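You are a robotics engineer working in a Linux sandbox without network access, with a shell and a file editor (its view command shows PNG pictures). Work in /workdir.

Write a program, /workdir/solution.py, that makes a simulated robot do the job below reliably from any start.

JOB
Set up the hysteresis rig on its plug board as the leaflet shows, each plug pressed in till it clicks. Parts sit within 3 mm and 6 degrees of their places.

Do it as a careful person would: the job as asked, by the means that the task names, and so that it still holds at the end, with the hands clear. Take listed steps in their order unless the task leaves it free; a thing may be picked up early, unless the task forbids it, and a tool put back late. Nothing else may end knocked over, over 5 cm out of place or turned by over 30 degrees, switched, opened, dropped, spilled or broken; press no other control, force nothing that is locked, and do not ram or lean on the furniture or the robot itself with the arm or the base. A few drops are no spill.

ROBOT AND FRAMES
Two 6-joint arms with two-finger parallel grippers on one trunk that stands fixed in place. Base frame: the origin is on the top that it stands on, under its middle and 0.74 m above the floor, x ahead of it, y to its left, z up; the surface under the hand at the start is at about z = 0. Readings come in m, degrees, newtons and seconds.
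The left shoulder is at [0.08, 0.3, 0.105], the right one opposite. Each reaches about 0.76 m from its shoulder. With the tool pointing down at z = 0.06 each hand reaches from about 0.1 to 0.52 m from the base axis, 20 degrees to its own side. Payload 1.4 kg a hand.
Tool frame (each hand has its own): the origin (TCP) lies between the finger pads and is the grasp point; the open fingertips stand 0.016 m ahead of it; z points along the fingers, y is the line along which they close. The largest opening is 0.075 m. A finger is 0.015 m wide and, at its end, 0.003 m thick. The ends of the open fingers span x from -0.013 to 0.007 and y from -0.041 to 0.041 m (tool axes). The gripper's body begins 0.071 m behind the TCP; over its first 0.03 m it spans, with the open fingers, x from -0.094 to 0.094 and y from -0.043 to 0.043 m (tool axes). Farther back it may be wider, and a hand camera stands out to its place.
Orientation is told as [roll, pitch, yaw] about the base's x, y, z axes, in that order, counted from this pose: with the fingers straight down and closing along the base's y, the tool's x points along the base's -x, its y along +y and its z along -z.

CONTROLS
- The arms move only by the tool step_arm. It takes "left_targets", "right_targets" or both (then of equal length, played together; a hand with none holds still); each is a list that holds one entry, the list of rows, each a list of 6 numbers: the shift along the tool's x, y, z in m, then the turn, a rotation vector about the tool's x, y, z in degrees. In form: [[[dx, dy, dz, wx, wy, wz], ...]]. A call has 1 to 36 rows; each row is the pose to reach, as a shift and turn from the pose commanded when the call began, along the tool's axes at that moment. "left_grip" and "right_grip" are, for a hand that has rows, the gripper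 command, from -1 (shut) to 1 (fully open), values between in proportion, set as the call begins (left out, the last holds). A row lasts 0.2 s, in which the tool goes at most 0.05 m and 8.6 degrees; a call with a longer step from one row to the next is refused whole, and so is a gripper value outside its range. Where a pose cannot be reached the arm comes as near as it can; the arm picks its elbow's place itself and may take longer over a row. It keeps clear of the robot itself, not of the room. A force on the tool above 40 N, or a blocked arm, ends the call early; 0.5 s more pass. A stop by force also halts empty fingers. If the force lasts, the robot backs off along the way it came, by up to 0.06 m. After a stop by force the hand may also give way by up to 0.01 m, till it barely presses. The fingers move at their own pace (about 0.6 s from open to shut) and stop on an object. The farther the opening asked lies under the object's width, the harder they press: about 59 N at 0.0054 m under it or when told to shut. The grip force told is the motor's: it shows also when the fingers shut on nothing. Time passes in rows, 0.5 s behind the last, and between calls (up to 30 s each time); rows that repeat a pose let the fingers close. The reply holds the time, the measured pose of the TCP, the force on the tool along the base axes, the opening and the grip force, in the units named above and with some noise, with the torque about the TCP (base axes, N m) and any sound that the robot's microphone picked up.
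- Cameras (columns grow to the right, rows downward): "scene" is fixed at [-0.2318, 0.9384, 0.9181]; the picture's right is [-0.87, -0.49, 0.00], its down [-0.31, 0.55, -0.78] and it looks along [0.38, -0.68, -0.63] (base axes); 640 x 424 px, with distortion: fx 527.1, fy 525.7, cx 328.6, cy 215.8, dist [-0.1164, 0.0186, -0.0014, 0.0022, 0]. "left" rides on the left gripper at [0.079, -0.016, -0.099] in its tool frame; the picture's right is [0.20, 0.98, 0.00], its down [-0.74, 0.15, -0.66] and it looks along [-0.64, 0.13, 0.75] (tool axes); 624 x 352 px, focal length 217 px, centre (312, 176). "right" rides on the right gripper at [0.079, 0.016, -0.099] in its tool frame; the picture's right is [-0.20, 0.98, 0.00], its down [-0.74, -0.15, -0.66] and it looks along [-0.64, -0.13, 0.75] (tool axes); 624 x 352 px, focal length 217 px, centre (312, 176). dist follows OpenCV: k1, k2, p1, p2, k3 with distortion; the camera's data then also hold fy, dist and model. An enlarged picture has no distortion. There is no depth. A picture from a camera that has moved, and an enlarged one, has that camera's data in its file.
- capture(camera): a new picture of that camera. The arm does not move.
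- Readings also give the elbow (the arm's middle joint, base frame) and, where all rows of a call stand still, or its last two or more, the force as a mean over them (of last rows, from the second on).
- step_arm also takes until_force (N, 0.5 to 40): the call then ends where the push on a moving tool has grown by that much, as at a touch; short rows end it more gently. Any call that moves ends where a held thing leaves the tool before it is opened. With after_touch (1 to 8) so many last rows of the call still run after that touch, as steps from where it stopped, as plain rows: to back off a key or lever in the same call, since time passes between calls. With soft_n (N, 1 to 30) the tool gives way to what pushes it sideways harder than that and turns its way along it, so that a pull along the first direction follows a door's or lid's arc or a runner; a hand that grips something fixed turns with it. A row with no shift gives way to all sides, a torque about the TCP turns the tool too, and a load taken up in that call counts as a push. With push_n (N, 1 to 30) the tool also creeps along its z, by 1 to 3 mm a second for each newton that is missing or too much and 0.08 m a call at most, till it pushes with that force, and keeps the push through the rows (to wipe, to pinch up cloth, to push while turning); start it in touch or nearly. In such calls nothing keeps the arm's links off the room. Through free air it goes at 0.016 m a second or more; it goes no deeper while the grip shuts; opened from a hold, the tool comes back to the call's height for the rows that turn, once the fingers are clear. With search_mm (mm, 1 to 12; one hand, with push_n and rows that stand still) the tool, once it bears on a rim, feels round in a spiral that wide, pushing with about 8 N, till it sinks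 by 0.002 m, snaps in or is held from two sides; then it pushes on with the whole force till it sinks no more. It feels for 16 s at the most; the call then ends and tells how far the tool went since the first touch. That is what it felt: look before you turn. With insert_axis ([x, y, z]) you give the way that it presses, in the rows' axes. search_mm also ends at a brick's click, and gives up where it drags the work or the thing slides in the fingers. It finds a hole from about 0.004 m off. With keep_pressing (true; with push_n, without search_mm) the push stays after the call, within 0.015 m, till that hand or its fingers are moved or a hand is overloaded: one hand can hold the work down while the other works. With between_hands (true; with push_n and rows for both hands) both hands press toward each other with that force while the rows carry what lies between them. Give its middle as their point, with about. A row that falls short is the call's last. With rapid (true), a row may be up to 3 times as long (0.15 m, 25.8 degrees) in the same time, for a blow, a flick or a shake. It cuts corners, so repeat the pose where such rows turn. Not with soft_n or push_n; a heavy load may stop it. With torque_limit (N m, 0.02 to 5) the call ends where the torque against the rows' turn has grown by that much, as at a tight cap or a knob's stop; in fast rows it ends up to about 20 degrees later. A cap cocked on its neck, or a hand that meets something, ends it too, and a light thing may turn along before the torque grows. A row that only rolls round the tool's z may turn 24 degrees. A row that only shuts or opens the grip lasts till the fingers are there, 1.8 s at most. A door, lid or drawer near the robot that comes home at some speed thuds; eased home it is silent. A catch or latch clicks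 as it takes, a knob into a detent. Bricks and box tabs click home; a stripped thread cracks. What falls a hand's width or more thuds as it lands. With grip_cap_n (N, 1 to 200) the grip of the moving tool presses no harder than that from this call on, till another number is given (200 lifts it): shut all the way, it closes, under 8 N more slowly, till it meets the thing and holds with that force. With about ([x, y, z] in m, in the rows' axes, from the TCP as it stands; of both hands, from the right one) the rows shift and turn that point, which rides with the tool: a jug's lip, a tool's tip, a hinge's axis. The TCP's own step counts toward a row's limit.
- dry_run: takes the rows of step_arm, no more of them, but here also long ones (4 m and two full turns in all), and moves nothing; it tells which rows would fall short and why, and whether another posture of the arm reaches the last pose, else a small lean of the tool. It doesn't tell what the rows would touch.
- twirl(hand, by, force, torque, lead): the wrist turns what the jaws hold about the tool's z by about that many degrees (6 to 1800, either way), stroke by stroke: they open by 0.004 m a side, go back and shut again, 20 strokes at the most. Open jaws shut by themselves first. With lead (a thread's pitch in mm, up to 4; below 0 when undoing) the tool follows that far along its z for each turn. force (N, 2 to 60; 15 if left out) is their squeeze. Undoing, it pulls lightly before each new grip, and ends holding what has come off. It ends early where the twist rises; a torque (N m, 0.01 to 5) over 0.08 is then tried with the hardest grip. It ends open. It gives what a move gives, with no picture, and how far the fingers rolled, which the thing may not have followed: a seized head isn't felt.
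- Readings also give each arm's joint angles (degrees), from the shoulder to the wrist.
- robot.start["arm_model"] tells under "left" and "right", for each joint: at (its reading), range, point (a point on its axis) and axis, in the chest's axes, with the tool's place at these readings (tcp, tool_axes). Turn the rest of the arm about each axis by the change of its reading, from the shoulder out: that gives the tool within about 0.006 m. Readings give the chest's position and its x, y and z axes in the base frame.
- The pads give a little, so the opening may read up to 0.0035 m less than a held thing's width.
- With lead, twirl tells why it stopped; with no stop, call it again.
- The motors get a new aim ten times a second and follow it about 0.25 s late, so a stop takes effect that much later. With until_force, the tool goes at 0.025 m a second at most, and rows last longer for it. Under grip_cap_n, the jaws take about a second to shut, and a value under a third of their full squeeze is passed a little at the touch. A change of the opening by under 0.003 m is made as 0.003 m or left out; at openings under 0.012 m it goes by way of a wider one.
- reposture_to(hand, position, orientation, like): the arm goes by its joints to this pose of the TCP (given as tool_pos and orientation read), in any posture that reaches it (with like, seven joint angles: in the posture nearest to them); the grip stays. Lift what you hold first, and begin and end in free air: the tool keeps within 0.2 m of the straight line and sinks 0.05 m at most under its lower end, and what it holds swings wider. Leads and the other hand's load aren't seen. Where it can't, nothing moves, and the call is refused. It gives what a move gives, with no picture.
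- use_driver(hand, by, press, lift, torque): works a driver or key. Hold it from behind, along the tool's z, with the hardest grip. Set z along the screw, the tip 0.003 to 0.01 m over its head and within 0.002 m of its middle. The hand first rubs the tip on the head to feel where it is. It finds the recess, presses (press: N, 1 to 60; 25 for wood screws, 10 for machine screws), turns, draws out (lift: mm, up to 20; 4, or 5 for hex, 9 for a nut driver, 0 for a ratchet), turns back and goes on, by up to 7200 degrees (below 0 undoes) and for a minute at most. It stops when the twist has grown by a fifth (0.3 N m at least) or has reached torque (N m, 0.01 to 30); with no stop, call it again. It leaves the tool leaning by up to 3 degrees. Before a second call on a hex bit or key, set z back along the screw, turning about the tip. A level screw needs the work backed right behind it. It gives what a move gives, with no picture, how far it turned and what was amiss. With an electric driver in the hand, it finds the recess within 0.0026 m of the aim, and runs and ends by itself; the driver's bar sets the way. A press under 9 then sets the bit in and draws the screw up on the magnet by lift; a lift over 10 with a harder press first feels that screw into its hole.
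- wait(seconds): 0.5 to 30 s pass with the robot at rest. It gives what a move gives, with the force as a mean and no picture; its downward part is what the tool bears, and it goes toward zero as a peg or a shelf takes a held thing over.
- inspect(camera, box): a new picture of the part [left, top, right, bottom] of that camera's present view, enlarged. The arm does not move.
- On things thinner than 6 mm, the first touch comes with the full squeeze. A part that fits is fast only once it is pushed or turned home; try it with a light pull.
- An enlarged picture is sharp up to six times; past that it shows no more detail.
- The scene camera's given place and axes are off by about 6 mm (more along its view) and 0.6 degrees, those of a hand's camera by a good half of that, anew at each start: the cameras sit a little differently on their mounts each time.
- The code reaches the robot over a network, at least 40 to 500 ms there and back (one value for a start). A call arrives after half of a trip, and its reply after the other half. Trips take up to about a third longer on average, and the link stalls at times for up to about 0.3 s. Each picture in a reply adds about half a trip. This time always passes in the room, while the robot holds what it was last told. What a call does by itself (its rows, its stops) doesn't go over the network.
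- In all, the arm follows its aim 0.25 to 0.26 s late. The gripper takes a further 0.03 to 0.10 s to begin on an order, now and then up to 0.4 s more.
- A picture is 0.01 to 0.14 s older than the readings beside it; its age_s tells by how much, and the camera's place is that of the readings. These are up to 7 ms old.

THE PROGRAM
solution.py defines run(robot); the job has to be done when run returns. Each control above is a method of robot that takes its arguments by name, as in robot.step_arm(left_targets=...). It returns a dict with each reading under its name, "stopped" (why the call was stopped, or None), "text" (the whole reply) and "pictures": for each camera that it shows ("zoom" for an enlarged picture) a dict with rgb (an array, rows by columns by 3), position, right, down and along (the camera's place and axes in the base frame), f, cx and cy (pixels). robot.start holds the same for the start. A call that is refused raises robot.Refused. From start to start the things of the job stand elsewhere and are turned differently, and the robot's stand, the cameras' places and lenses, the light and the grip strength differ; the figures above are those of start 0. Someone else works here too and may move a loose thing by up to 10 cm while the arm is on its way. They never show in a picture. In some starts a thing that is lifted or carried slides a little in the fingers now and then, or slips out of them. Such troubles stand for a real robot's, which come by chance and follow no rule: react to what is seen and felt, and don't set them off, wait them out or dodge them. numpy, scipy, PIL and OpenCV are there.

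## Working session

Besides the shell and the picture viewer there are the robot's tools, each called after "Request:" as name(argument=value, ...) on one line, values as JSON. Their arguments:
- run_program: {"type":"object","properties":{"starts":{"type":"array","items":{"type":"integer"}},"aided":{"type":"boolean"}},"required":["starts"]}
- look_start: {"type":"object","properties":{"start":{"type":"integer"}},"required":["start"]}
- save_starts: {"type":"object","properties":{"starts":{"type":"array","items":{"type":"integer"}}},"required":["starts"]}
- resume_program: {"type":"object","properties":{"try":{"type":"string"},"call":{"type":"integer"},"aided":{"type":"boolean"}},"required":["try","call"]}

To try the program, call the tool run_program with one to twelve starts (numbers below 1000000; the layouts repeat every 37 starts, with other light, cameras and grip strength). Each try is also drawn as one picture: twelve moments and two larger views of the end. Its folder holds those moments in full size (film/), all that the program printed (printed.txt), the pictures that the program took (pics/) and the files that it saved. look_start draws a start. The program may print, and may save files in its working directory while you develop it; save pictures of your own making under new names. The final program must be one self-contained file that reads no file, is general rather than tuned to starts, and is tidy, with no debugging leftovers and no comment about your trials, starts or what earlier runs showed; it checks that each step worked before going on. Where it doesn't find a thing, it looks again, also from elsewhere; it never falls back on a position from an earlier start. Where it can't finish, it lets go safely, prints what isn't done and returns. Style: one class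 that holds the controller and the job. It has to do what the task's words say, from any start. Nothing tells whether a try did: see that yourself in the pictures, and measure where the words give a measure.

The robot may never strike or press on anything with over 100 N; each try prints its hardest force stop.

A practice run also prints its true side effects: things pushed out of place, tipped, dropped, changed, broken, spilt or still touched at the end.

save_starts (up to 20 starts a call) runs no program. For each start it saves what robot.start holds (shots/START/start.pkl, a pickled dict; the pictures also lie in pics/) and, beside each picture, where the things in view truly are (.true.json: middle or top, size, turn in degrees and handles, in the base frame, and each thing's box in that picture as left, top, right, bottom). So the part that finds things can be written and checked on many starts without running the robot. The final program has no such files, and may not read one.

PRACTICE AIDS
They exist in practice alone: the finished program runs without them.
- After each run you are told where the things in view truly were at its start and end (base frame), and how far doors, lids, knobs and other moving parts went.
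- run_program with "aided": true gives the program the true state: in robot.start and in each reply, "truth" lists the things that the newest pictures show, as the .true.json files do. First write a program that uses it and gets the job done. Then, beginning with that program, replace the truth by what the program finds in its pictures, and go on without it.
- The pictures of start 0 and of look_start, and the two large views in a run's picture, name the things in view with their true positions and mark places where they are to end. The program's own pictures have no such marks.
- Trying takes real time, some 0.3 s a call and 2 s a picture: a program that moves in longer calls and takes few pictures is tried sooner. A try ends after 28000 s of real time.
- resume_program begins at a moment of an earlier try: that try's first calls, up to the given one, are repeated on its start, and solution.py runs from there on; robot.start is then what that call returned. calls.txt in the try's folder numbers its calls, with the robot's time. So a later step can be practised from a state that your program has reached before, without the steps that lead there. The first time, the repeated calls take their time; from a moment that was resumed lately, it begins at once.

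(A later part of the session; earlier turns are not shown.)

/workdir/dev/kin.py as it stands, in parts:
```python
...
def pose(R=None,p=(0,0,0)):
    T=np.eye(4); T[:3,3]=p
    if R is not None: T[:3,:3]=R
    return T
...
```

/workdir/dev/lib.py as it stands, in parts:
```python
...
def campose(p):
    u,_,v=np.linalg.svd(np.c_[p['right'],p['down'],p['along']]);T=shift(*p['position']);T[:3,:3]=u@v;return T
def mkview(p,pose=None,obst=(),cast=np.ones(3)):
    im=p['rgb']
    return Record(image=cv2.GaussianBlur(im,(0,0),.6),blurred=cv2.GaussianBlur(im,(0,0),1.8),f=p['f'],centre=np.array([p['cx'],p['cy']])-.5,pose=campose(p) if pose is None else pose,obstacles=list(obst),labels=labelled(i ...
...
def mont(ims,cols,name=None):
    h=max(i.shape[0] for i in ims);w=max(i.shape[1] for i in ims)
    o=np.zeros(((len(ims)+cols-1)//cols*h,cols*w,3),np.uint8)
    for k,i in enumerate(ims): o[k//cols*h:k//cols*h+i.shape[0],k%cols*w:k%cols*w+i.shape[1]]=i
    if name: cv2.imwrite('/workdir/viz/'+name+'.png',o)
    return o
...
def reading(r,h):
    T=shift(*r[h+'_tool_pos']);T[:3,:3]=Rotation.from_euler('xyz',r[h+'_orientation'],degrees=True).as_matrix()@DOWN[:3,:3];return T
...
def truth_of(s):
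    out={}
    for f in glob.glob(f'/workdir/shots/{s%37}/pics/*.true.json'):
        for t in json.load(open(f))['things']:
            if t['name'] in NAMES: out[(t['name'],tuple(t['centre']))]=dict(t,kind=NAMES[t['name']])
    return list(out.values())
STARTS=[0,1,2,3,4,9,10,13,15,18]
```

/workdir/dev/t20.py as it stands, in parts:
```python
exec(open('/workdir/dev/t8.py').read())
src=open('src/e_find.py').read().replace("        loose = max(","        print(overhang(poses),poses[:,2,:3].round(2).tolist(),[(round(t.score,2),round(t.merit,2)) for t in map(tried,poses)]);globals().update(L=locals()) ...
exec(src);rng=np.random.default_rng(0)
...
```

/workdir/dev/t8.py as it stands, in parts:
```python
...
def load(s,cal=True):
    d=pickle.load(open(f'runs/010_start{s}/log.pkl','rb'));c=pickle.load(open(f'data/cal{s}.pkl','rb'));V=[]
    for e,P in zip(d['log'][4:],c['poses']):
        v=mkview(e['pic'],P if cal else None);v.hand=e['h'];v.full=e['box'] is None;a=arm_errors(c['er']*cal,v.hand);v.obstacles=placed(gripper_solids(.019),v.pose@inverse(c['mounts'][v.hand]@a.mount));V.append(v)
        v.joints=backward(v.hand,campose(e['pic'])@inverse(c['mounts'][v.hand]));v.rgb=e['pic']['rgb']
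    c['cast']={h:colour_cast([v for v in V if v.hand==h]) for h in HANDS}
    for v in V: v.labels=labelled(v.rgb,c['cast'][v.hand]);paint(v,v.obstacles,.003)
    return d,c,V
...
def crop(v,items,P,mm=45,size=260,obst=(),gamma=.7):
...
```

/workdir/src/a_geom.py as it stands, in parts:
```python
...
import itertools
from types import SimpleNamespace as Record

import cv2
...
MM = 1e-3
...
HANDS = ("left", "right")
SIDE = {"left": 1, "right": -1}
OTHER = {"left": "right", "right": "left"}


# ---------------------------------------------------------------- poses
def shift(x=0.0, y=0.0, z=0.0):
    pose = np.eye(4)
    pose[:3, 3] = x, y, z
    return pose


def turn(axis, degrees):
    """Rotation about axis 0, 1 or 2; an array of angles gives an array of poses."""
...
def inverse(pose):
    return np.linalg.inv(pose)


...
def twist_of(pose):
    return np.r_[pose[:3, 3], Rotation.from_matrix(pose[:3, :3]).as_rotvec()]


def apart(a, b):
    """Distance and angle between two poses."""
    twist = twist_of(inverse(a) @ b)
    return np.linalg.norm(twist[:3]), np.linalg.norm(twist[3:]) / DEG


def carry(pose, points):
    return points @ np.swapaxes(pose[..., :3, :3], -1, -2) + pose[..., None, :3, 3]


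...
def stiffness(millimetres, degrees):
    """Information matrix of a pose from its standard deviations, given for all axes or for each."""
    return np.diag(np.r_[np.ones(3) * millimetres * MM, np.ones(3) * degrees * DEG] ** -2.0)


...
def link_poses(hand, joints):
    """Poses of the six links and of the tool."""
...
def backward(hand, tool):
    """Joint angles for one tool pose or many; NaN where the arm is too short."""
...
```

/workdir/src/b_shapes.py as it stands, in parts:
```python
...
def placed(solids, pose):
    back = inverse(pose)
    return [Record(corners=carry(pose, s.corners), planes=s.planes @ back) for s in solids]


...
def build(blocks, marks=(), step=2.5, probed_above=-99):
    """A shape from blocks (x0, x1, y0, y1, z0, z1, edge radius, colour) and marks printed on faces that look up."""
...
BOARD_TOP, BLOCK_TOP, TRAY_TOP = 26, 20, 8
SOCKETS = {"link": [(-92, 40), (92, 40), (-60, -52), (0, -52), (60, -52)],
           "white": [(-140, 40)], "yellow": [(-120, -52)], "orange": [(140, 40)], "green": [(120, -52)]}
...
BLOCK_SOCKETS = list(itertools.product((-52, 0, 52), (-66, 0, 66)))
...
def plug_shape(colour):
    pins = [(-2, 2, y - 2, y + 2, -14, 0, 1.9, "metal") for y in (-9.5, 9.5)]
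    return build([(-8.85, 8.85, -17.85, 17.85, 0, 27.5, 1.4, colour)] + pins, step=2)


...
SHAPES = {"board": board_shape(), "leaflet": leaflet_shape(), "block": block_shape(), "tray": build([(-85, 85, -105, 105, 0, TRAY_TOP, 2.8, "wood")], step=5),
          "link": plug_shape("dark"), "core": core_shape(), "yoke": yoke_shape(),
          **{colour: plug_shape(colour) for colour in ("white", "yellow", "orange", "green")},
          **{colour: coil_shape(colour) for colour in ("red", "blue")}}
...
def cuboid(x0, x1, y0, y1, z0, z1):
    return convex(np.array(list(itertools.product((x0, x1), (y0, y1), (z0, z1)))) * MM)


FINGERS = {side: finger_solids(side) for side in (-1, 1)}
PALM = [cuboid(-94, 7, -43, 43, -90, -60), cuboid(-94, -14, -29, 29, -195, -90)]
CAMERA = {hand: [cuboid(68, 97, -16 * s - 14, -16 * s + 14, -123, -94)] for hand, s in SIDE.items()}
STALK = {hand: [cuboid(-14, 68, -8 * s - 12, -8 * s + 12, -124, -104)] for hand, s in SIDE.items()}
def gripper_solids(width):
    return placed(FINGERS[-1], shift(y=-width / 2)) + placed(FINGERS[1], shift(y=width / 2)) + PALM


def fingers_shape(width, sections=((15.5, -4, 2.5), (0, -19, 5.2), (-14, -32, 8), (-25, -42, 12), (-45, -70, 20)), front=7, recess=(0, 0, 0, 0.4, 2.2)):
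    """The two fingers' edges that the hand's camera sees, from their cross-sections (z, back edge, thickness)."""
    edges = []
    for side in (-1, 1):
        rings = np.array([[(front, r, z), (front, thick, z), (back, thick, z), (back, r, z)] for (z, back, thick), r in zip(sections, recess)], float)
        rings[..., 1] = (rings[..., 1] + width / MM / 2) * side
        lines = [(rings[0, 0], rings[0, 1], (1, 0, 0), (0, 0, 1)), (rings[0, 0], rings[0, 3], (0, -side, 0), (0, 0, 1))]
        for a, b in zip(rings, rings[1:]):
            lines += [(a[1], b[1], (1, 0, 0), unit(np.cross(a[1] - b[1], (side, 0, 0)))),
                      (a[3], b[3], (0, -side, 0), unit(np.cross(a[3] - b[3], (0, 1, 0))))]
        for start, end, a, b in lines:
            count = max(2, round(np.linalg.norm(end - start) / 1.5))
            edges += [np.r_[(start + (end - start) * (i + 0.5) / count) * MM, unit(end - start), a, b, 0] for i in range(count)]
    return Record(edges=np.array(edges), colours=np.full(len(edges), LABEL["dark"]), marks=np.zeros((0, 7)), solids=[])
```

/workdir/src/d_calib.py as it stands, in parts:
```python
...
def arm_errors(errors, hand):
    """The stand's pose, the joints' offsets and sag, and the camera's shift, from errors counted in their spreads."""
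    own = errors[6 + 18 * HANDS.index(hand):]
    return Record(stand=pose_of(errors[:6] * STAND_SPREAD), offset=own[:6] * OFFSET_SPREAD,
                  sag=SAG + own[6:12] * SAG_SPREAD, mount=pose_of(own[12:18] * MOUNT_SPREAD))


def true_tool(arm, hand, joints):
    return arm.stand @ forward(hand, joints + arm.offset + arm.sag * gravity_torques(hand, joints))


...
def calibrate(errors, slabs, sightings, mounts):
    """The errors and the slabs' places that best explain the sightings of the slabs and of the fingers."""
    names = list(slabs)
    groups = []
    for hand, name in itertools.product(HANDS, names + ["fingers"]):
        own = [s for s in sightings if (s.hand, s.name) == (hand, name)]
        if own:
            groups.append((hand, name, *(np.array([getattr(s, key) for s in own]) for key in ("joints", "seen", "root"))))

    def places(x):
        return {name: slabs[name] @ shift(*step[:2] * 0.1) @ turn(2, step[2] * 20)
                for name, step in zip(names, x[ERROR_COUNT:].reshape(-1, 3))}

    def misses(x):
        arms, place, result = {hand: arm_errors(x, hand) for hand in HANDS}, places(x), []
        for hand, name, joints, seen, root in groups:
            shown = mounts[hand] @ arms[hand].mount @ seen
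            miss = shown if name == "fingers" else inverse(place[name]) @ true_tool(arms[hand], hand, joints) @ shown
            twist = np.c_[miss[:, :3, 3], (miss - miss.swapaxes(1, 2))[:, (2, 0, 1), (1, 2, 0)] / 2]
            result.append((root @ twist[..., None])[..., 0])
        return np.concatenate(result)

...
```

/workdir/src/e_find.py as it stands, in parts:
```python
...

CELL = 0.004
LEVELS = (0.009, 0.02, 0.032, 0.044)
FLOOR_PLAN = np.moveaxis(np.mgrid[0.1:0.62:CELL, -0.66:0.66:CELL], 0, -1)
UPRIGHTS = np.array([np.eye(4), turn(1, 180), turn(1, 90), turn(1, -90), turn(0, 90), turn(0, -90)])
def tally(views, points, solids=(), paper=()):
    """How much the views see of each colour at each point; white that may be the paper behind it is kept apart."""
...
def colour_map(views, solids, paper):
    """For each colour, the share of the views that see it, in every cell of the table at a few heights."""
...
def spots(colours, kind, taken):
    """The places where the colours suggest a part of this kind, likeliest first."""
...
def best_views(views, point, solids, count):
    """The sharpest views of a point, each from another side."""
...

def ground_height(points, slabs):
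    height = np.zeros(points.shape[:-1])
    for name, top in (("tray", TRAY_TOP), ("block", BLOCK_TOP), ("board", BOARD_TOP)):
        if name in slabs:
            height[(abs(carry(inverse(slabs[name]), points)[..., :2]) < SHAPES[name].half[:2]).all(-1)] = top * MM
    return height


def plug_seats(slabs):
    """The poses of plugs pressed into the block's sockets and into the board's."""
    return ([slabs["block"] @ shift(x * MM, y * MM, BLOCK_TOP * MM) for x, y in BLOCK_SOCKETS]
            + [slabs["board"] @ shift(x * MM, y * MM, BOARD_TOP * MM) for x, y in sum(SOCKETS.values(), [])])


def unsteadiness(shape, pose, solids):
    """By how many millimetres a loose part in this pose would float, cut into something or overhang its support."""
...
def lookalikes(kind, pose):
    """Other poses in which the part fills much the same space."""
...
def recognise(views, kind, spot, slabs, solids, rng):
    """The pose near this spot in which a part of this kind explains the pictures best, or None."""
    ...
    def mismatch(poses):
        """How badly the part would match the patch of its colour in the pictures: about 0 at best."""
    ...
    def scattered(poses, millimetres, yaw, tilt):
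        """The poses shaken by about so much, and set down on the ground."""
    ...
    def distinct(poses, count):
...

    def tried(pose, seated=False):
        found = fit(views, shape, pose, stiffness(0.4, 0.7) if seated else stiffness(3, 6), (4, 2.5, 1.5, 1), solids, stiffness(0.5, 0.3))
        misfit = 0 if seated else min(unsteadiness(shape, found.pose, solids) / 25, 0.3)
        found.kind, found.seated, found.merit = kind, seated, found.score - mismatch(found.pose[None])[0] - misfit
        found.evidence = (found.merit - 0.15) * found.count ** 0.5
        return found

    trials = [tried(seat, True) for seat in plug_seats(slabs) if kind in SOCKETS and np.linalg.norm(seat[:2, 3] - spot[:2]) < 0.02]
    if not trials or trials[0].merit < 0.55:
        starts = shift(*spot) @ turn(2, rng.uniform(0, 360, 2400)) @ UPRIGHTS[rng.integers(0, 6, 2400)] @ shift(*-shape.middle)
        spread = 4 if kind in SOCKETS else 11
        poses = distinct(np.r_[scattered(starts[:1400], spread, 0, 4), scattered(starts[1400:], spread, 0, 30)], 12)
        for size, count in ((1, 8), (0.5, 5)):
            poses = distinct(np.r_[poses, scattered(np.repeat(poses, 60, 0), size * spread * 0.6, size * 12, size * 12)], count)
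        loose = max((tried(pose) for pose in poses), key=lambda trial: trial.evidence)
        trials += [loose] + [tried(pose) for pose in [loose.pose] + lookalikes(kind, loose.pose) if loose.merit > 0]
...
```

View /workdir/viz/f.png

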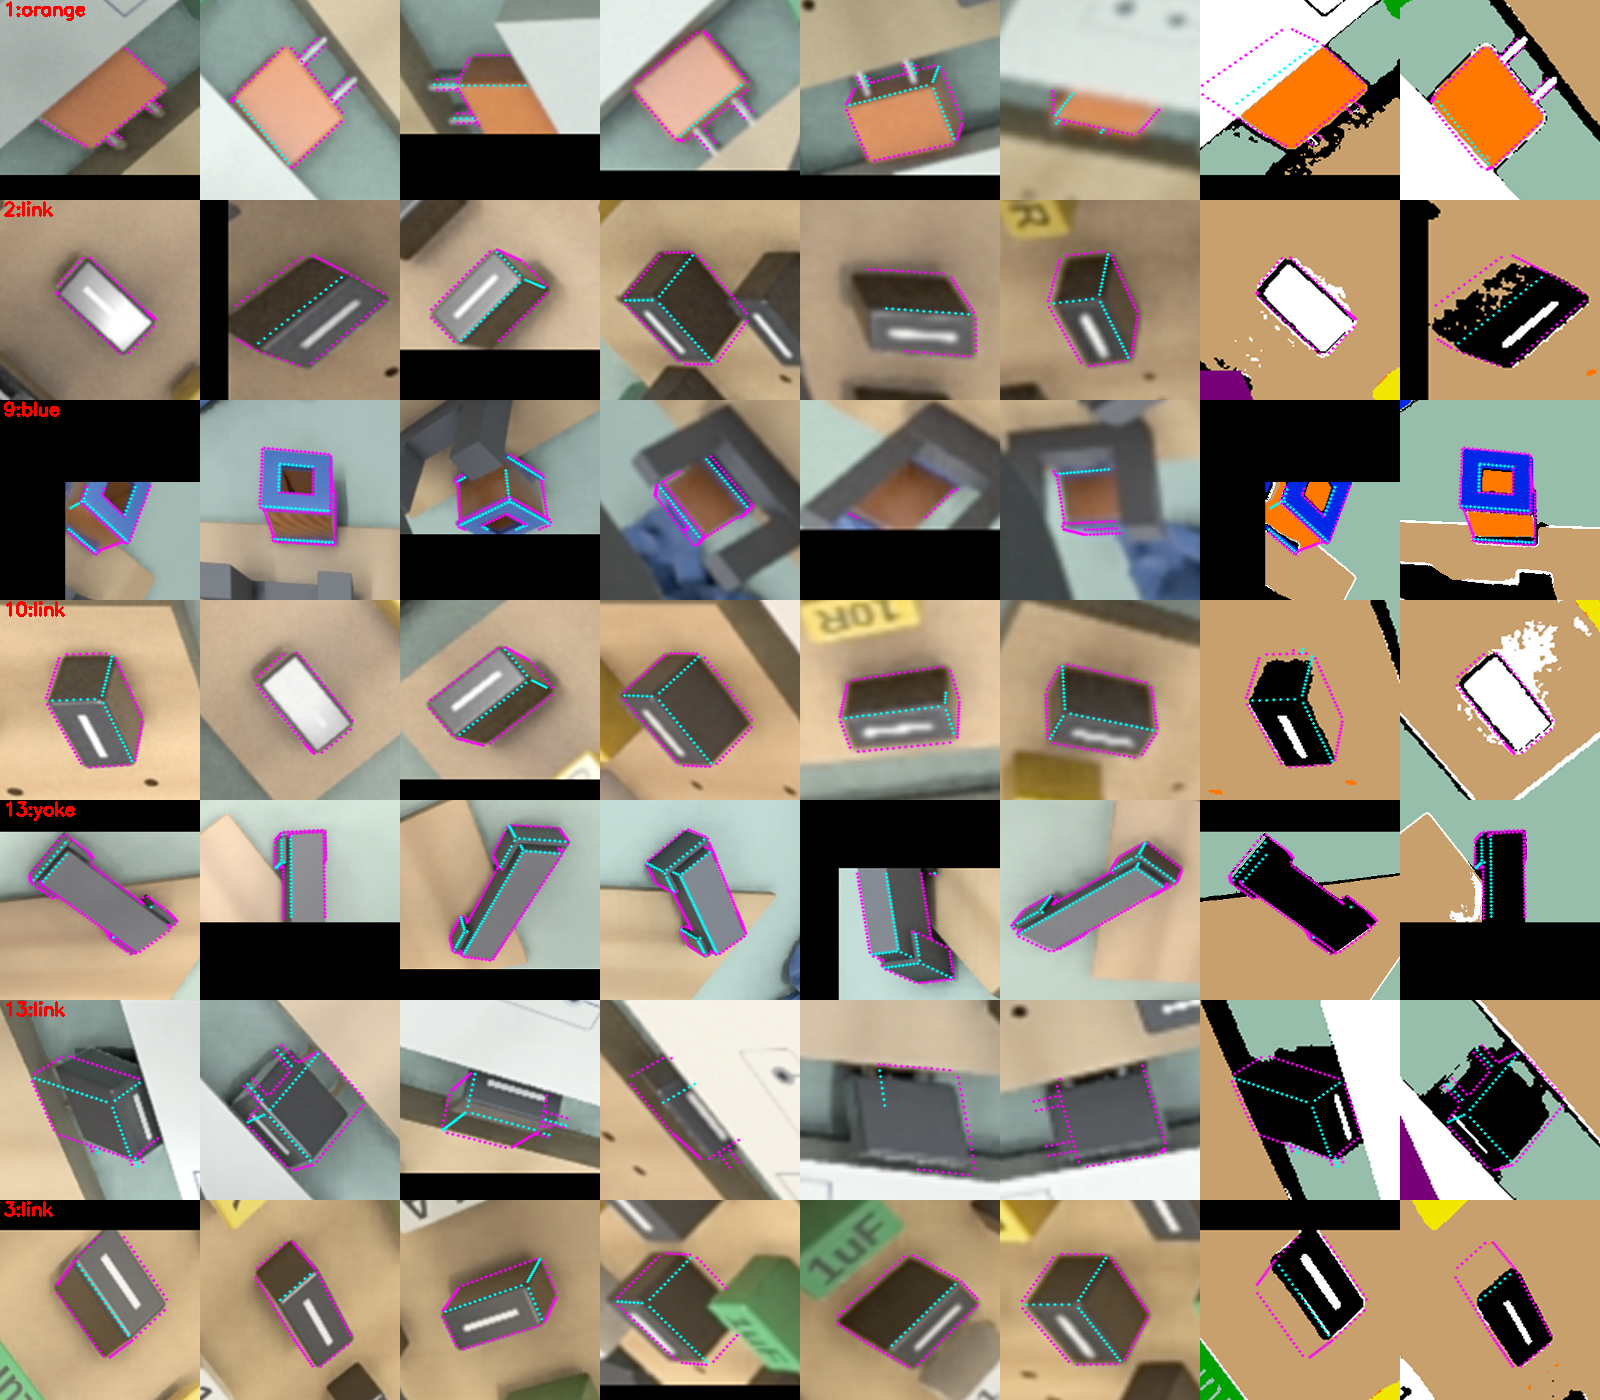

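```bash
cd /workdir; export OMP_NUM_THREADS=1; python3 - <<'E'
p='src/b_shapes.py';s=open(p).read()
s=s.replace('''    return build([(-8.85, 8.85, -17.85, 17.85, 0, 27.5, 1.4, colour)] + pins, step=2)''','''    bar = [(-1.6, 1.6, -11, 11, 27.5, 27.8, 0, "white")] if colour == "dark" else []
    return build([(-8.85, 8.85, -17.85, 17.85, 0, 27.5, 1.4, colour)] + pins + bar, step=2)''')
open(p,'w').write(s)
p='src/e_find.py';s=open(p).read()
a=s.index("def ground_height(");b=s.index("def plug_seats(")
s=s[:a]+'''def ground_height(points, slabs):
    """The height of what lies under each point; the slabs' sides are taken as steep slopes."""
    height = np.zeros(points.shape[:-1])
    for name, top in (("tray", TRAY_TOP), ("block", BLOCK_TOP), ("board", BOARD_TOP)):
        inside = (SHAPES[name].half[:2] - abs(carry(inverse(slabs[name]), points)[..., :2])).min(-1)
        height = np.maximum(height, np.minimum(2 * (inside - 1.5 * MM), top * MM))
    return height


'''+s[b:]
a=s.index("    trials = [tried(seat, True)");
s=s[:a]+'''    count = 2400
    tilts = rng.normal(0, np.where(np.arange(count) % 2, 3, 35))
    starts = (shift(*spot) @ turn(2, rng.uniform(0, 360, count)) @ turn(0, tilts) @ turn(2, 90 * rng.integers(0, 2, count))
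              @ UPRIGHTS[rng.integers(0, 6, count)] @ shift(*-shape.middle))
    spread = 4 if kind in SOCKETS else 9
    poses = distinct(scattered(starts, spread, 0, 0), 12)
    for size, count in ((1, 8), (0.5, 5)):
        poses = distinct(np.r_[poses, scattered(np.repeat(poses, 60, 0), size * spread * 0.6, size * 12, size * 12)], count)
    best = max(map(tried, poses), key=lambda trial: trial.evidence)
    others = [best.pose] + lookalikes(kind, best.pose) if best.merit > 0 else []
    return max([best, *map(tried, others)], key=lambda trial: trial.evidence)


def seated_plug(views, seat, solids):
    """The plug that the pictures show in this socket, or None."""
    inside = carry(seat, np.mgrid[-4:5:8, -12:13:6, 16:25:8].reshape(3, -1).T * MM)
    counts = tally(views, inside, solids).sum(0)
    kind = max(SOCKETS, key=lambda kind: counts[SHAPES[kind].colours[0]])
    if counts[SHAPES[kind].colours[0]] < 0.3 * counts.sum():
        return None
    found = fit(best_views(views, inside.mean(0), solids, 6), SHAPES[kind], seat, stiffness(0.4, 0.7), (3, 2, 1), solids, stiffness(0.7, 0.3))
    found.kind, found.seated, found.merit = kind, True, found.score
    return found if found.score > 0.42 else None
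'''
s=s.replace('''    def tried(pose, seated=False):
        found = fit(views, shape, pose, stiffness(0.4, 0.7) if seated else stiffness(3, 6), (4, 2.5, 1.5, 1), solids, stiffness(0.5, 0.3))
        misfit = 0 if seated else min(unsteadiness(shape, found.pose, solids) / 25, 0.3)
        found.kind, found.seated, found.merit = kind, seated, found.score - mismatch(found.pose[None])[0] - misfit
''','''    def tried(pose):
        found = fit(views, shape, pose, stiffness(3, 6), (4, 2.5, 1.5, 1), solids, stiffness(0.5, 0.3))
        misfit = mismatch(found.pose[None])[0] + min(unsteadiness(shape, found.pose, solids) / 25, 0.3)
        found.kind, found.seated, found.merit = kind, False, found.score - misfit
''')
s+='''

def find_parts(views, slabs, known, wanted, rng):
    """The wanted parts (a count for each kind) that the pictures show besides the known ones."""
    def solids(things):
        return ([s for name, pose in slabs.items() for s in placed(SHAPES[name].solids, pose)]
                + [s for thing in [*known, *things] for s in placed(SHAPES[thing.kind].solids, thing.pose)])

    def lacking(kind):
        return wanted.get(kind, 0) - sum(thing.kind == kind and thing.merit > SURE for thing in found)

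    found = []
    for seat in plug_seats(slabs)[:len(BLOCK_SOCKETS)]:
        if all(apart(seat, thing.pose)[0] > 0.02 for thing in known):
            plug = seated_plug(views, seat, solids(found))
            if plug and plug.kind in wanted:
                found.append(plug)
    paper = placed(SHAPES["board"].solids[:1], slabs["board"]) + placed(SHAPES["leaflet"].solids, slabs["leaflet"])
    colours = colour_map(views, solids([]), paper)
    for attempt, kind in itertools.product(range(3), ("core", "yoke", "red", "blue", "orange", "yellow", "green", "white", "link")):
        if lacking(kind) <= 0:
            continue
        doubtful = [thing for thing in found if thing.kind == kind and thing.merit <= SURE]
        found = [thing for thing in found if thing not in doubtful]
        for spot in spots(colours, kind, solids(found))[:lacking(kind) + 3 + attempt]:
            thing = recognise(views, kind, spot, slabs, solids(found), rng) if lacking(kind) > 0 else None
            if thing and thing.merit > DOUBTFUL:
                (found if thing.merit > SURE else doubtful).append(thing)
        for thing in sorted(doubtful, key=lambda thing: -thing.merit):
            room = sum(other.kind == kind for other in found) < wanted[kind]
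            if room and all(np.linalg.norm(middle_of(thing) - middle_of(other)) > 0.017 for other in found):
                found.append(thing)
    return found


def middle_of(thing):
    return carry(thing.pose, SHAPES[thing.kind].middle[None])[0]
'''
s=s.replace("CELL = 0.004\n","CELL = 0.004\nSURE, DOUBTFUL = 0.47, 0.2\n")
s=s.replace("found.kind, found.seated, found.merit = kind, True, found.score","found.kind, found.seated, found.merit = kind, True, found.score + 0.1")
open(p,'w').write(s)
p='src/a_geom.py';s=open(p).read()
s=s.replace("from types import SimpleNamespace as Record\n","from types import SimpleNamespace\n").replace('''OTHER = {"left": "right", "right": "left"}
''','''OTHER = {"left": "right", "right": "left"}
Record = type("Record", (SimpleNamespace,), {"__eq__": object.__eq__, "__hash__": object.__hash__})
''')
open(p,'w').write(s)
E
cat > dev/t11.py <<'E'
exec(open('/workdir/dev/t8.py').read())
rng=np.random.default_rng(int(os.environ.get('SEED',0)))
for s in ([int(a) for a in sys.argv[1:]] or STARTS):
    d,c,V=load(s);sl=c['slabs'];t0=time.time();tr=truth_of(s)
    things=find_parts(V,sl,[],{k:5 if k=='link' else 1 for k in('red','blue','core','yoke','orange','yellow','green','white','link')},rng)
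    tb=[t for t in tr if t['kind']=='board'][0];G=shift(*tb['centre'][:2])@turn(2,tb['yaw'])@inverse(sl['board'])
    out=[]
    for t in things:
        P=G@t.pose;m=carry(P,(SHAPES[t.kind].middle-[0,0,.007*(t.kind in SOCKETS)])[None])[0]
        q=min((x for x in tr if x['kind']==t.kind),key=lambda x:np.linalg.norm(m-x['centre']));e=(m-q['centre'])*1000;tl=np.degrees(np.arccos(abs(P[2,2]) if t.kind in('red','blue') else P[2,2]))
        bad=abs(e[:2]).max()>7 or abs(e[2])>3 or abs(tl-q['tilt'])>5
        out.append(f"{t.kind[:3]}{'^'*t.seated}:{t.merit:.2f}"+(f" BAD{e.round().astype(int).tolist()} {tl:.0f}/{q['tilt']}" if bad else ''))
    print(s,round(time.time()-t0),len(things),' '.join(out))
    pickle.dump(dict(things=things,poses=[v.pose for v in V],slabs=sl),open(f'data/th{s}.pkl','wb'))
E
for k in 0 1; do (SEED=$k python3 dev/t11.py 0 1 2 3 4 > /tmp/a.txt & SEED=$k python3 dev/t11.py 9 10 13 15 18 > /tmp/b.txt; wait); cat /tmp/a.txt /tmp/b.txt; done
```

```text
0 7 13 whi^:0.82 lin^:0.74 lin^:0.75 yel^:0.87 gre^:0.81 lin^:0.79 cor:0.78 yok:0.71 red:0.55 blu:0.59 ora:0.67 lin:0.64 lin:0.74
1 9 13 whi^:0.82 lin^:0.64 lin^:0.66 yel^:0.79 lin^:0.78 cor:0.76 yok:0.61 red:0.60 blu:0.58 ora:0.66 gre:0.67 lin:0.57 lin:0.57
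2 12 13 lin^:0.72 lin^:0.76 yel^:0.90 ora^:0.90 lin^:0.79 yok:0.68 red:0.59 blu:0.67 gre:0.70 whi:0.55 lin:0.75 lin:0.55 cor:0.84
3 8 13 whi^:0.75 lin^:0.68 lin^:0.66 yel^:0.83 gre^:0.78 lin^:0.76 cor:0.71 yok:0.66 red:0.60 blu:0.63 ora:0.81 lin:0.70 lin:0.69
4 18 13 lin^:0.74 lin^:0.79 gre^:0.85 lin^:0.80 cor:0.79 yok:0.64 red:0.62 blu:0.58 ora:0.72 yel:0.70 whi:0.54 lin:0.54 lin:0.46
9 9 13 lin^:0.68 lin^:0.71 gre^:0.81 lin^:0.78 cor:0.69 yok:0.63 red:0.54 blu:0.47 ora:0.82 yel:0.71 whi:0.52 lin:0.67 lin:0.63
10 9 13 lin^:0.72 whi^:0.75 lin^:0.68 yel^:0.88 ora^:0.94 lin^:0.71 cor:0.79 yok:0.67 red:0.60 blu:0.63 gre:0.73 lin:0.75 lin:0.62
13 17 13 lin^:0.74 whi^:0.76 lin^:0.67 lin^:0.70 ora^:0.90 lin^:0.73 cor:0.84 yok:0.69 red:0.64 blu:0.60 yel:0.72 gre:0.74 lin:0.21 BAD[3, 13, -2] 81/55
15 9 13 lin^:0.70 whi^:0.82 lin^:0.76 lin^:0.83 cor:0.77 yok:0.62 red:0.54 blu:0.63 ora:0.75 yel:0.64 gre:0.79 lin:0.66 lin:0.58
18 8 13 lin^:0.71 lin^:0.72 yel^:0.82 ora^:0.92 lin^:0.76 cor:0.69 yok:0.67 red:0.57 blu:0.62 gre:0.69 whi:0.60 lin:0.69 lin:0.59
0 8 13 whi^:0.82 lin^:0.74 lin^:0.75 yel^:0.87 gre^:0.81 lin^:0.79 cor:0.78 yok:0.70 red:0.56 blu:0.59 ora:0.68 lin:0.64 lin:0.74
1 8 13 whi^:0.82 lin^:0.64 lin^:0.66 yel^:0.79 lin^:0.78 cor:0.76 yok:0.61 red:0.60 blu:0.58 ora:0.66 gre:0.67 lin:0.58 lin:0.57
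2 11 13 lin^:0.72 lin^:0.76 yel^:0.90 ora^:0.90 lin^:0.79 yok:0.65 red:0.58 blu:0.67 gre:0.69 whi:0.54 lin:0.75 lin:0.56 cor:0.84
3 8 13 whi^:0.75 lin^:0.68 lin^:0.66 yel^:0.83 gre^:0.78 lin^:0.76 cor:0.71 yok:0.65 red:0.59 blu:0.59 ora:0.80 lin:0.71 lin:0.70
4 9 13 lin^:0.74 lin^:0.79 gre^:0.85 lin^:0.80 cor:0.79 yok:0.64 red:0.62 blu:0.59 ora:0.71 yel:0.70 whi:0.51 lin:0.47 lin:0.53
9 18 13 lin^:0.68 lin^:0.71 gre^:0.81 lin^:0.78 cor:0.69 yok:0.63 red:0.53 ora:0.83 yel:0.71 whi:0.52 lin:0.67 lin:0.62 blu:0.46
10 9 13 lin^:0.72 whi^:0.75 lin^:0.68 yel^:0.88 ora^:0.94 lin^:0.71 cor:0.79 yok:0.67 red:0.60 blu:0.63 gre:0.72 lin:0.75 lin:0.61
13 17 12 lin^:0.74 whi^:0.76 lin^:0.67 lin^:0.70 ora^:0.90 lin^:0.73 cor:0.84 yok:0.67 red:0.64 blu:0.60 yel:0.72 gre:0.74
15 9 13 lin^:0.70 whi^:0.82 lin^:0.76 lin^:0.83 cor:0.77 yok:0.63 red:0.54 blu:0.63 ora:0.76 yel:0.64 gre:0.81 lin:0.67 lin:0.58
18 8 13 lin^:0.71 lin^:0.72 yel^:0.82 ora^:0.92 lin^:0.76 cor:0.69 yok:0.67 red:0.57 blu:0.61 gre:0.68 whi:0.61 lin:0.70 lin:0.59
```

```bash
cd /workdir; export OMP_NUM_THREADS=1; cat > dev/t21.py <<'E'
exec(open('/workdir/dev/t8.py').read())
ims=[]
for h in HANDS:
  out=[]
  for s in STARTS:
    d=pickle.load(open(f'runs/010_start{s}/log.pkl','rb'));c=pickle.load(open(f'data/cal{s}.pkl','rb'))
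    a=arm_errors(c['er'],h);M=c['mounts'][h]@a.mount
    e=[e for e in d['log'][4:] if e['h']==h and e['box'] is None]
    V=[mkview(x['pic'],M) for x in e];w=e[0]['width'];sh=fingers_shape(w)
    f=fit(V,sh,np.eye(4),stiffness(3,.01),(3,2,1,1))
    out.append(np.r_[f.pose[:3,3]*1000,f.score,twist_of(a.mount)[:3]*1000,w*1000])
    if s in(0,1,2): ims.append(crop(V[3],[(sh,np.eye(4))],np.array([-.005,0,-.005]),45,400))
  print(np.array(out),np.std(out,0))
mont(ims,3,'f')
E
python3 dev/t21.py
```

```text
[[-0.59  0.96  1.55  0.54  0.57  3.83  2.13 18.6 ]
 [ 1.5  -0.66 -1.08  0.43 -1.4  -3.33 -2.93 18.2 ]
 [ 0.29  0.67  0.7   0.54 -1.9  -2.53 -1.82 18.9 ]
 [ 0.17  0.17  1.54  0.51  0.2  -1.18  2.02 19.2 ]
 [ 0.51  0.72  0.9   0.38  1.42  1.29  3.9  19.1 ]
 [ 0.35  0.72  0.03  0.51 -0.89 -2.42  2.87 19.  ]
 [ 0.08  0.16  0.54  0.52  2.56 -2.87 -1.97 19.1 ]
 [-0.29 -0.03  1.07  0.53  2.24  1.33  1.16 18.7 ]
 [-0.2  -0.12 -0.95  0.49  0.66 -0.6   3.15 18.7 ]
 [ 0.77  0.84  0.38  0.52 -0.31  0.85  7.37 18.5 ]] [0.56 0.5  0.87 0.05 1.41 2.21 2.97 0.3 ]
[[-0.77 -0.33  1.82  0.52 -1.06 -0.7   0.5  18.9 ]
 [-0.34 -0.36  0.44  0.45 -1.16 -0.63 -6.54 19.  ]
 [-0.42  0.38  0.52  0.52  1.15  0.75 -7.26 18.3 ]
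 [-0.2  -0.77  1.58  0.54 -4.18  2.17  3.21 18.2 ]
 [-0.8  -0.86  1.75  0.48 -1.96  1.95  3.95 18.9 ]
 [-1.27 -0.75  4.05  0.53 -2.49 -3.67  3.97 19.  ]
 [-1.11 -0.35  1.75  0.54 -1.53  2.75 -2.77 18.5 ]
 [-0.08 -0.28  0.83  0.57  0.61  4.43 -5.2  18.7 ]
 [-0.4  -0.02  0.44  0.53 -0.65  3.3  -0.57 19.2 ]
 [-0.15 -0.56  0.59  0.51  0.16 -2.95 -0.53 18.8 ]] [0.39 0.36 1.05 0.03 1.49 2.55 4.   0.31]
```

View /workdir/viz/f.png

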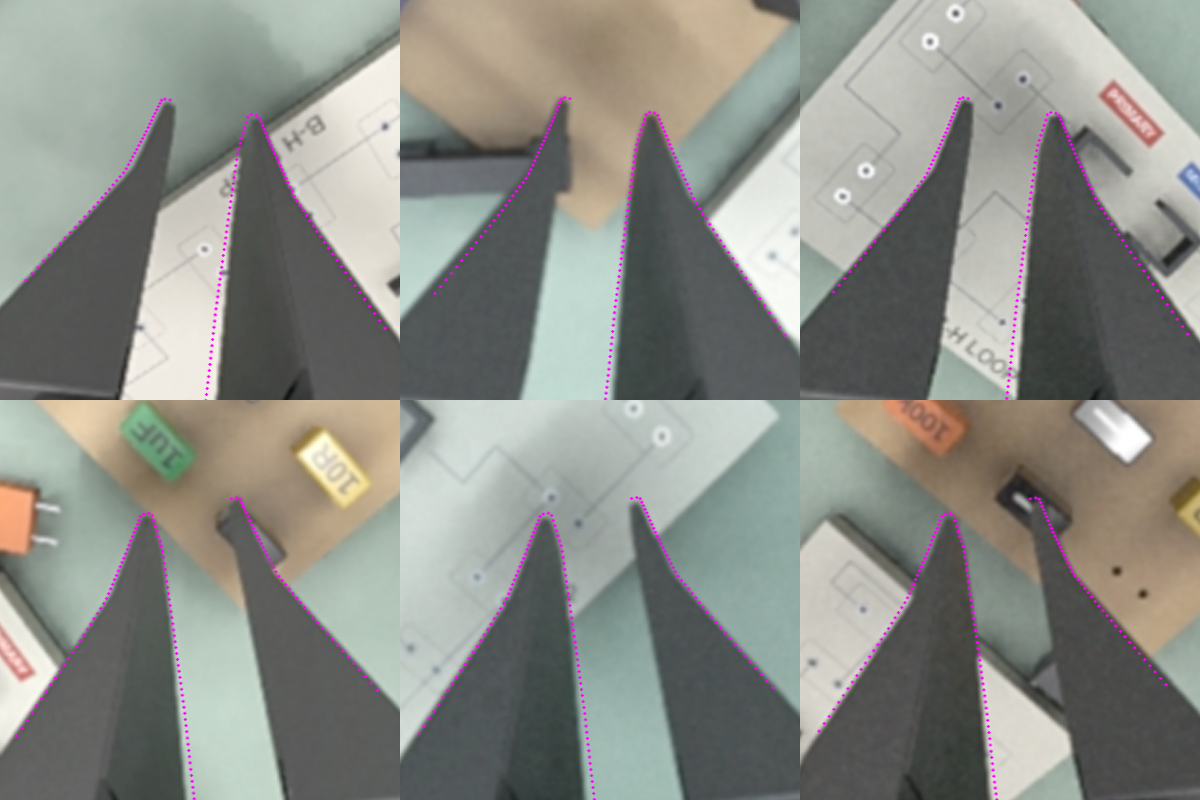

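```bash
cd /workdir; python3 - <<'E'
p='src/b_shapes.py';s=open(p).read()
s=s[:s.index("def fingers_shape(")]
open(p,'w').write(s)
p='src/d_calib.py';s=open(p).read()
s=s.replace('names + ["fingers"]','names').replace(' of the slabs and of the fingers',' of the slabs')
s=s.replace('''            shown = mounts[hand] @ arms[hand].mount @ seen
            miss = shown if name == "fingers" else inverse(place[name]) @ true_tool(arms[hand], hand, joints) @ shown
''','''            miss = inverse(place[name]) @ true_tool(arms[hand], hand, joints) @ mounts[hand] @ arms[hand].mount @ seen
''')
open(p,'w').write(s)
E
cat > src/f_plan.py <<'E'
# ---------------------------------------------------------------- free room

MAP_LOW, MAP_CELL, MAP_SIZE = np.array([-0.3, -1.0]), MM, (1200, 2000)


def surface(solids, spacing):
    """Points on the surfaces of convex solids, about so far apart."""
    points = []
    for solid in solids:
        for triangle in solid.corners[ConvexHull(solid.corners).simplices]:
            count = int(np.linalg.norm(triangle - np.roll(triangle, 1, 0), axis=1).max() / spacing * 2) + 1
            points += [np.array([i, j, count - i - j]) @ triangle / count for i in range(count + 1) for j in range(count + 1 - i)]
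    points = np.array(points)
    kept = list(np.unique(np.concatenate([s.corners for s in solids]).round(5), axis=0))
    distance = np.linalg.norm(points[:, None] - kept, axis=2).min(1)
    while distance.max() > spacing * 0.75:
        kept.append(points[distance.argmax()])
        distance = np.minimum(distance, np.linalg.norm(points - kept[-1], axis=1))
    return np.array(kept)


FINGER_POINTS = np.r_[surface(FINGERS[1][:1], 8 * MM), surface(FINGERS[1][1:], 20 * MM)]
BODY_POINTS = {hand: np.r_[surface(PALM[:1], 30 * MM), surface(PALM[1:], 45 * MM), surface(CAMERA[hand] + STALK[hand], 22 * MM)]
               for hand in HANDS}
LINK_SOLIDS = {1: cuboid(-38, 38, -42, 42, -40, 300), 2: cuboid(-35, 70, -38, 38, -35, 285), 3: cuboid(-100, 40, -42, 42, -35, 105)}
LINK_POINTS = {link: surface([solid], 60 * MM) for link, solid in LINK_SOLIDS.items()}
FIXTURES = [cuboid(-65, 65, -65, 65, 0, 900)] + [cuboid(0, 115, 300 * s - 105, 300 * s + 105, 0, 22) for s in (-1, 1)] + [
    cuboid(15, 110, 300 * s - 50, 300 * s + 50, 0, 150) for s in (-1, 1)]


def gripper_points(hand, width):
    finger = FINGER_POINTS + (0, width / 2, 0)
    return np.r_[finger, finger * (1, -1, 1), BODY_POINTS[hand]]


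def arm_solids(hand, joints, width):
    links = link_poses(hand, joints)
    return (sum((placed([solid], links[link]) for link, solid in LINK_SOLIDS.items()), [])
            + placed(gripper_solids(width) + CAMERA[hand] + STALK[hand], links[-1]))


class_free_marker = None


def height_map(solids):
    """The height of the tallest solid over each cell of the table."""
    heights = np.zeros(MAP_SIZE, np.float32)
    for solid in sorted(solids, key=lambda solid: solid.corners[:, 2].max()):
        cells = ((solid.corners[:, :2] - MAP_LOW) / MAP_CELL * 16)[:, ::-1].round().astype(np.int32)
        cv2.fillConvexPoly(heights, cv2.convexHull(cells), float(solid.corners[:, 2].max()), shift=4)
    return heights


def widened(heights, margin):
    size = 2 * round(margin / MAP_CELL) + 1
    return cv2.dilate(heights, np.ones((size, size), np.uint8)) + margin


def headroom(heights, points):
    """How far the points lie above the map, at the least, for each set of points."""
    cells = np.clip((points[..., :2] - MAP_LOW) / MAP_CELL + 0.5, 0, np.array(MAP_SIZE) - 1).astype(np.int32)
    return (points[..., 2] - heights[cells[..., 0], cells[..., 1]]).min(-1)


def leaflet_solids(pose):
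    """The leaning leaflet as a flight of steps, with the room behind it."""
    return placed([cuboid(-215, 215, y, y + 10.2, -6, 1) for y in np.arange(-153, 153, 10.2)] + [cuboid(-215, 215, 150, 153, -130, 0)], pose)
E
sed -i '/^class_free_marker/,+2d' src/f_plan.py
cat > dev/r1.py <<'E'
exec(open('/workdir/dev/lib.py').read())
print(len(FINGER_POINTS),{h:len(p) for h,p in BODY_POINTS.items()},{k:len(v) for k,v in LINK_POINTS.items()})
d=pickle.load(open('runs/010_start1/log.pkl','rb'));p=d['start']['pictures']['scene'];st=d['start']
print(p.keys(),st.keys())
T=campose(p);im=cv2.resize(p['rgb'][...,::-1],None,fx=2.4,fy=2.4,interpolation=cv2.INTER_CUBIC)
K=np.array([[p['f'],0,p['cx']],[0,p.get('fy',p['f']),p['cy']],[0,0,1]])
for h in HANDS:
    for s in arm_solids(h,backward(h,reading(st,h)),.075)+FIXTURES:
        px=cv2.projectPoints(carry(inverse(T),s.corners),np.zeros(3),np.zeros(3),K,np.array(p['dist']))[0][:,0]*2.4
        cv2.polylines(im,[cv2.convexHull(px.astype(np.int32))],True,(0,0,255),1)
cv2.imwrite('viz/f.png',im)
t=pickle.load(open('data/th1.pkl','rb'))
for x in t['things']: print(x.kind,x.seated,middle_of(x).round(3),x.pose[:3,2].round(2),x.pose[:3,1].round(2))
E
python3 dev/r1.py
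```

```text
69 {'left': 77, 'right': 77} {1: 37, 2: 36, 3: 28}
dict_keys(['position', 'right', 'down', 'along', 'f', 'cx', 'cy', 'fy', 'dist', 'model', 'age_s', 'rgb']) dict_keys(['stopped', 'text', 'time', 'left_tool_pos', 'left_orientation', 'left_force', 'left_ft_torque', 'left_grip_width', 'left_grip_force', 'left_joint angles', 'left_elbow', 'right_tool_pos', 'right_orientation', 'right_force', 'right_ft_torque', 'right_grip_width', 'right_grip_force', 'right_joint angles', 'right_elbow', 'chest position', 'chest axes', 'pictures', 'arm_model'])
white True [ 0.35 -0.44  0.03] [-0.02  0.01  1.  ] [-1.   -0.   -0.02]
link True [ 0.28 -0.44  0.03] [0.   0.01 1.  ] [-1.  0.  0.]
link True [ 0.42 -0.39  0.03] [-0.    0.02  1.  ] [-1.    0.01 -0.  ]
yellow True [ 0.28 -0.39  0.03] [ 0. -0.  1.] [-1.  0.  0.]
link True [ 0.28 -0.34  0.03] [0.01 0.01 1.  ] [-1.    0.01  0.01]
core False [0.45 0.12 0.04] [-0. -0.  1.] [0.36 0.93 0.  ]
yoke False [0.24 0.18 0.02] [-0.07  0.08  0.99] [-0.73 -0.69  0.01]
red False [0.36 0.27 0.03] [ 0.03 -0.01  1.  ] [-0.17 -0.98 -0.  ]
blue False [0.28 0.29 0.02] [0.   0.26 0.96] [ 0.05  0.96 -0.26]
orange False [ 0.35 -0.28  0.01] [-0.    1.    0.01] [-1. -0. -0.]
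green False [ 0.42 -0.28  0.01] [0.18 0.98 0.  ] [-0.98  0.18  0.  ]
link False [ 0.26 -0.53  0.01] [ 0.26 -0.97  0.01] [-0.97 -0.26 -0.03]
link False [ 0.51 -0.33  0.01] [ 0.99 -0.1  -0.  ] [0.1  0.99 0.02]
```

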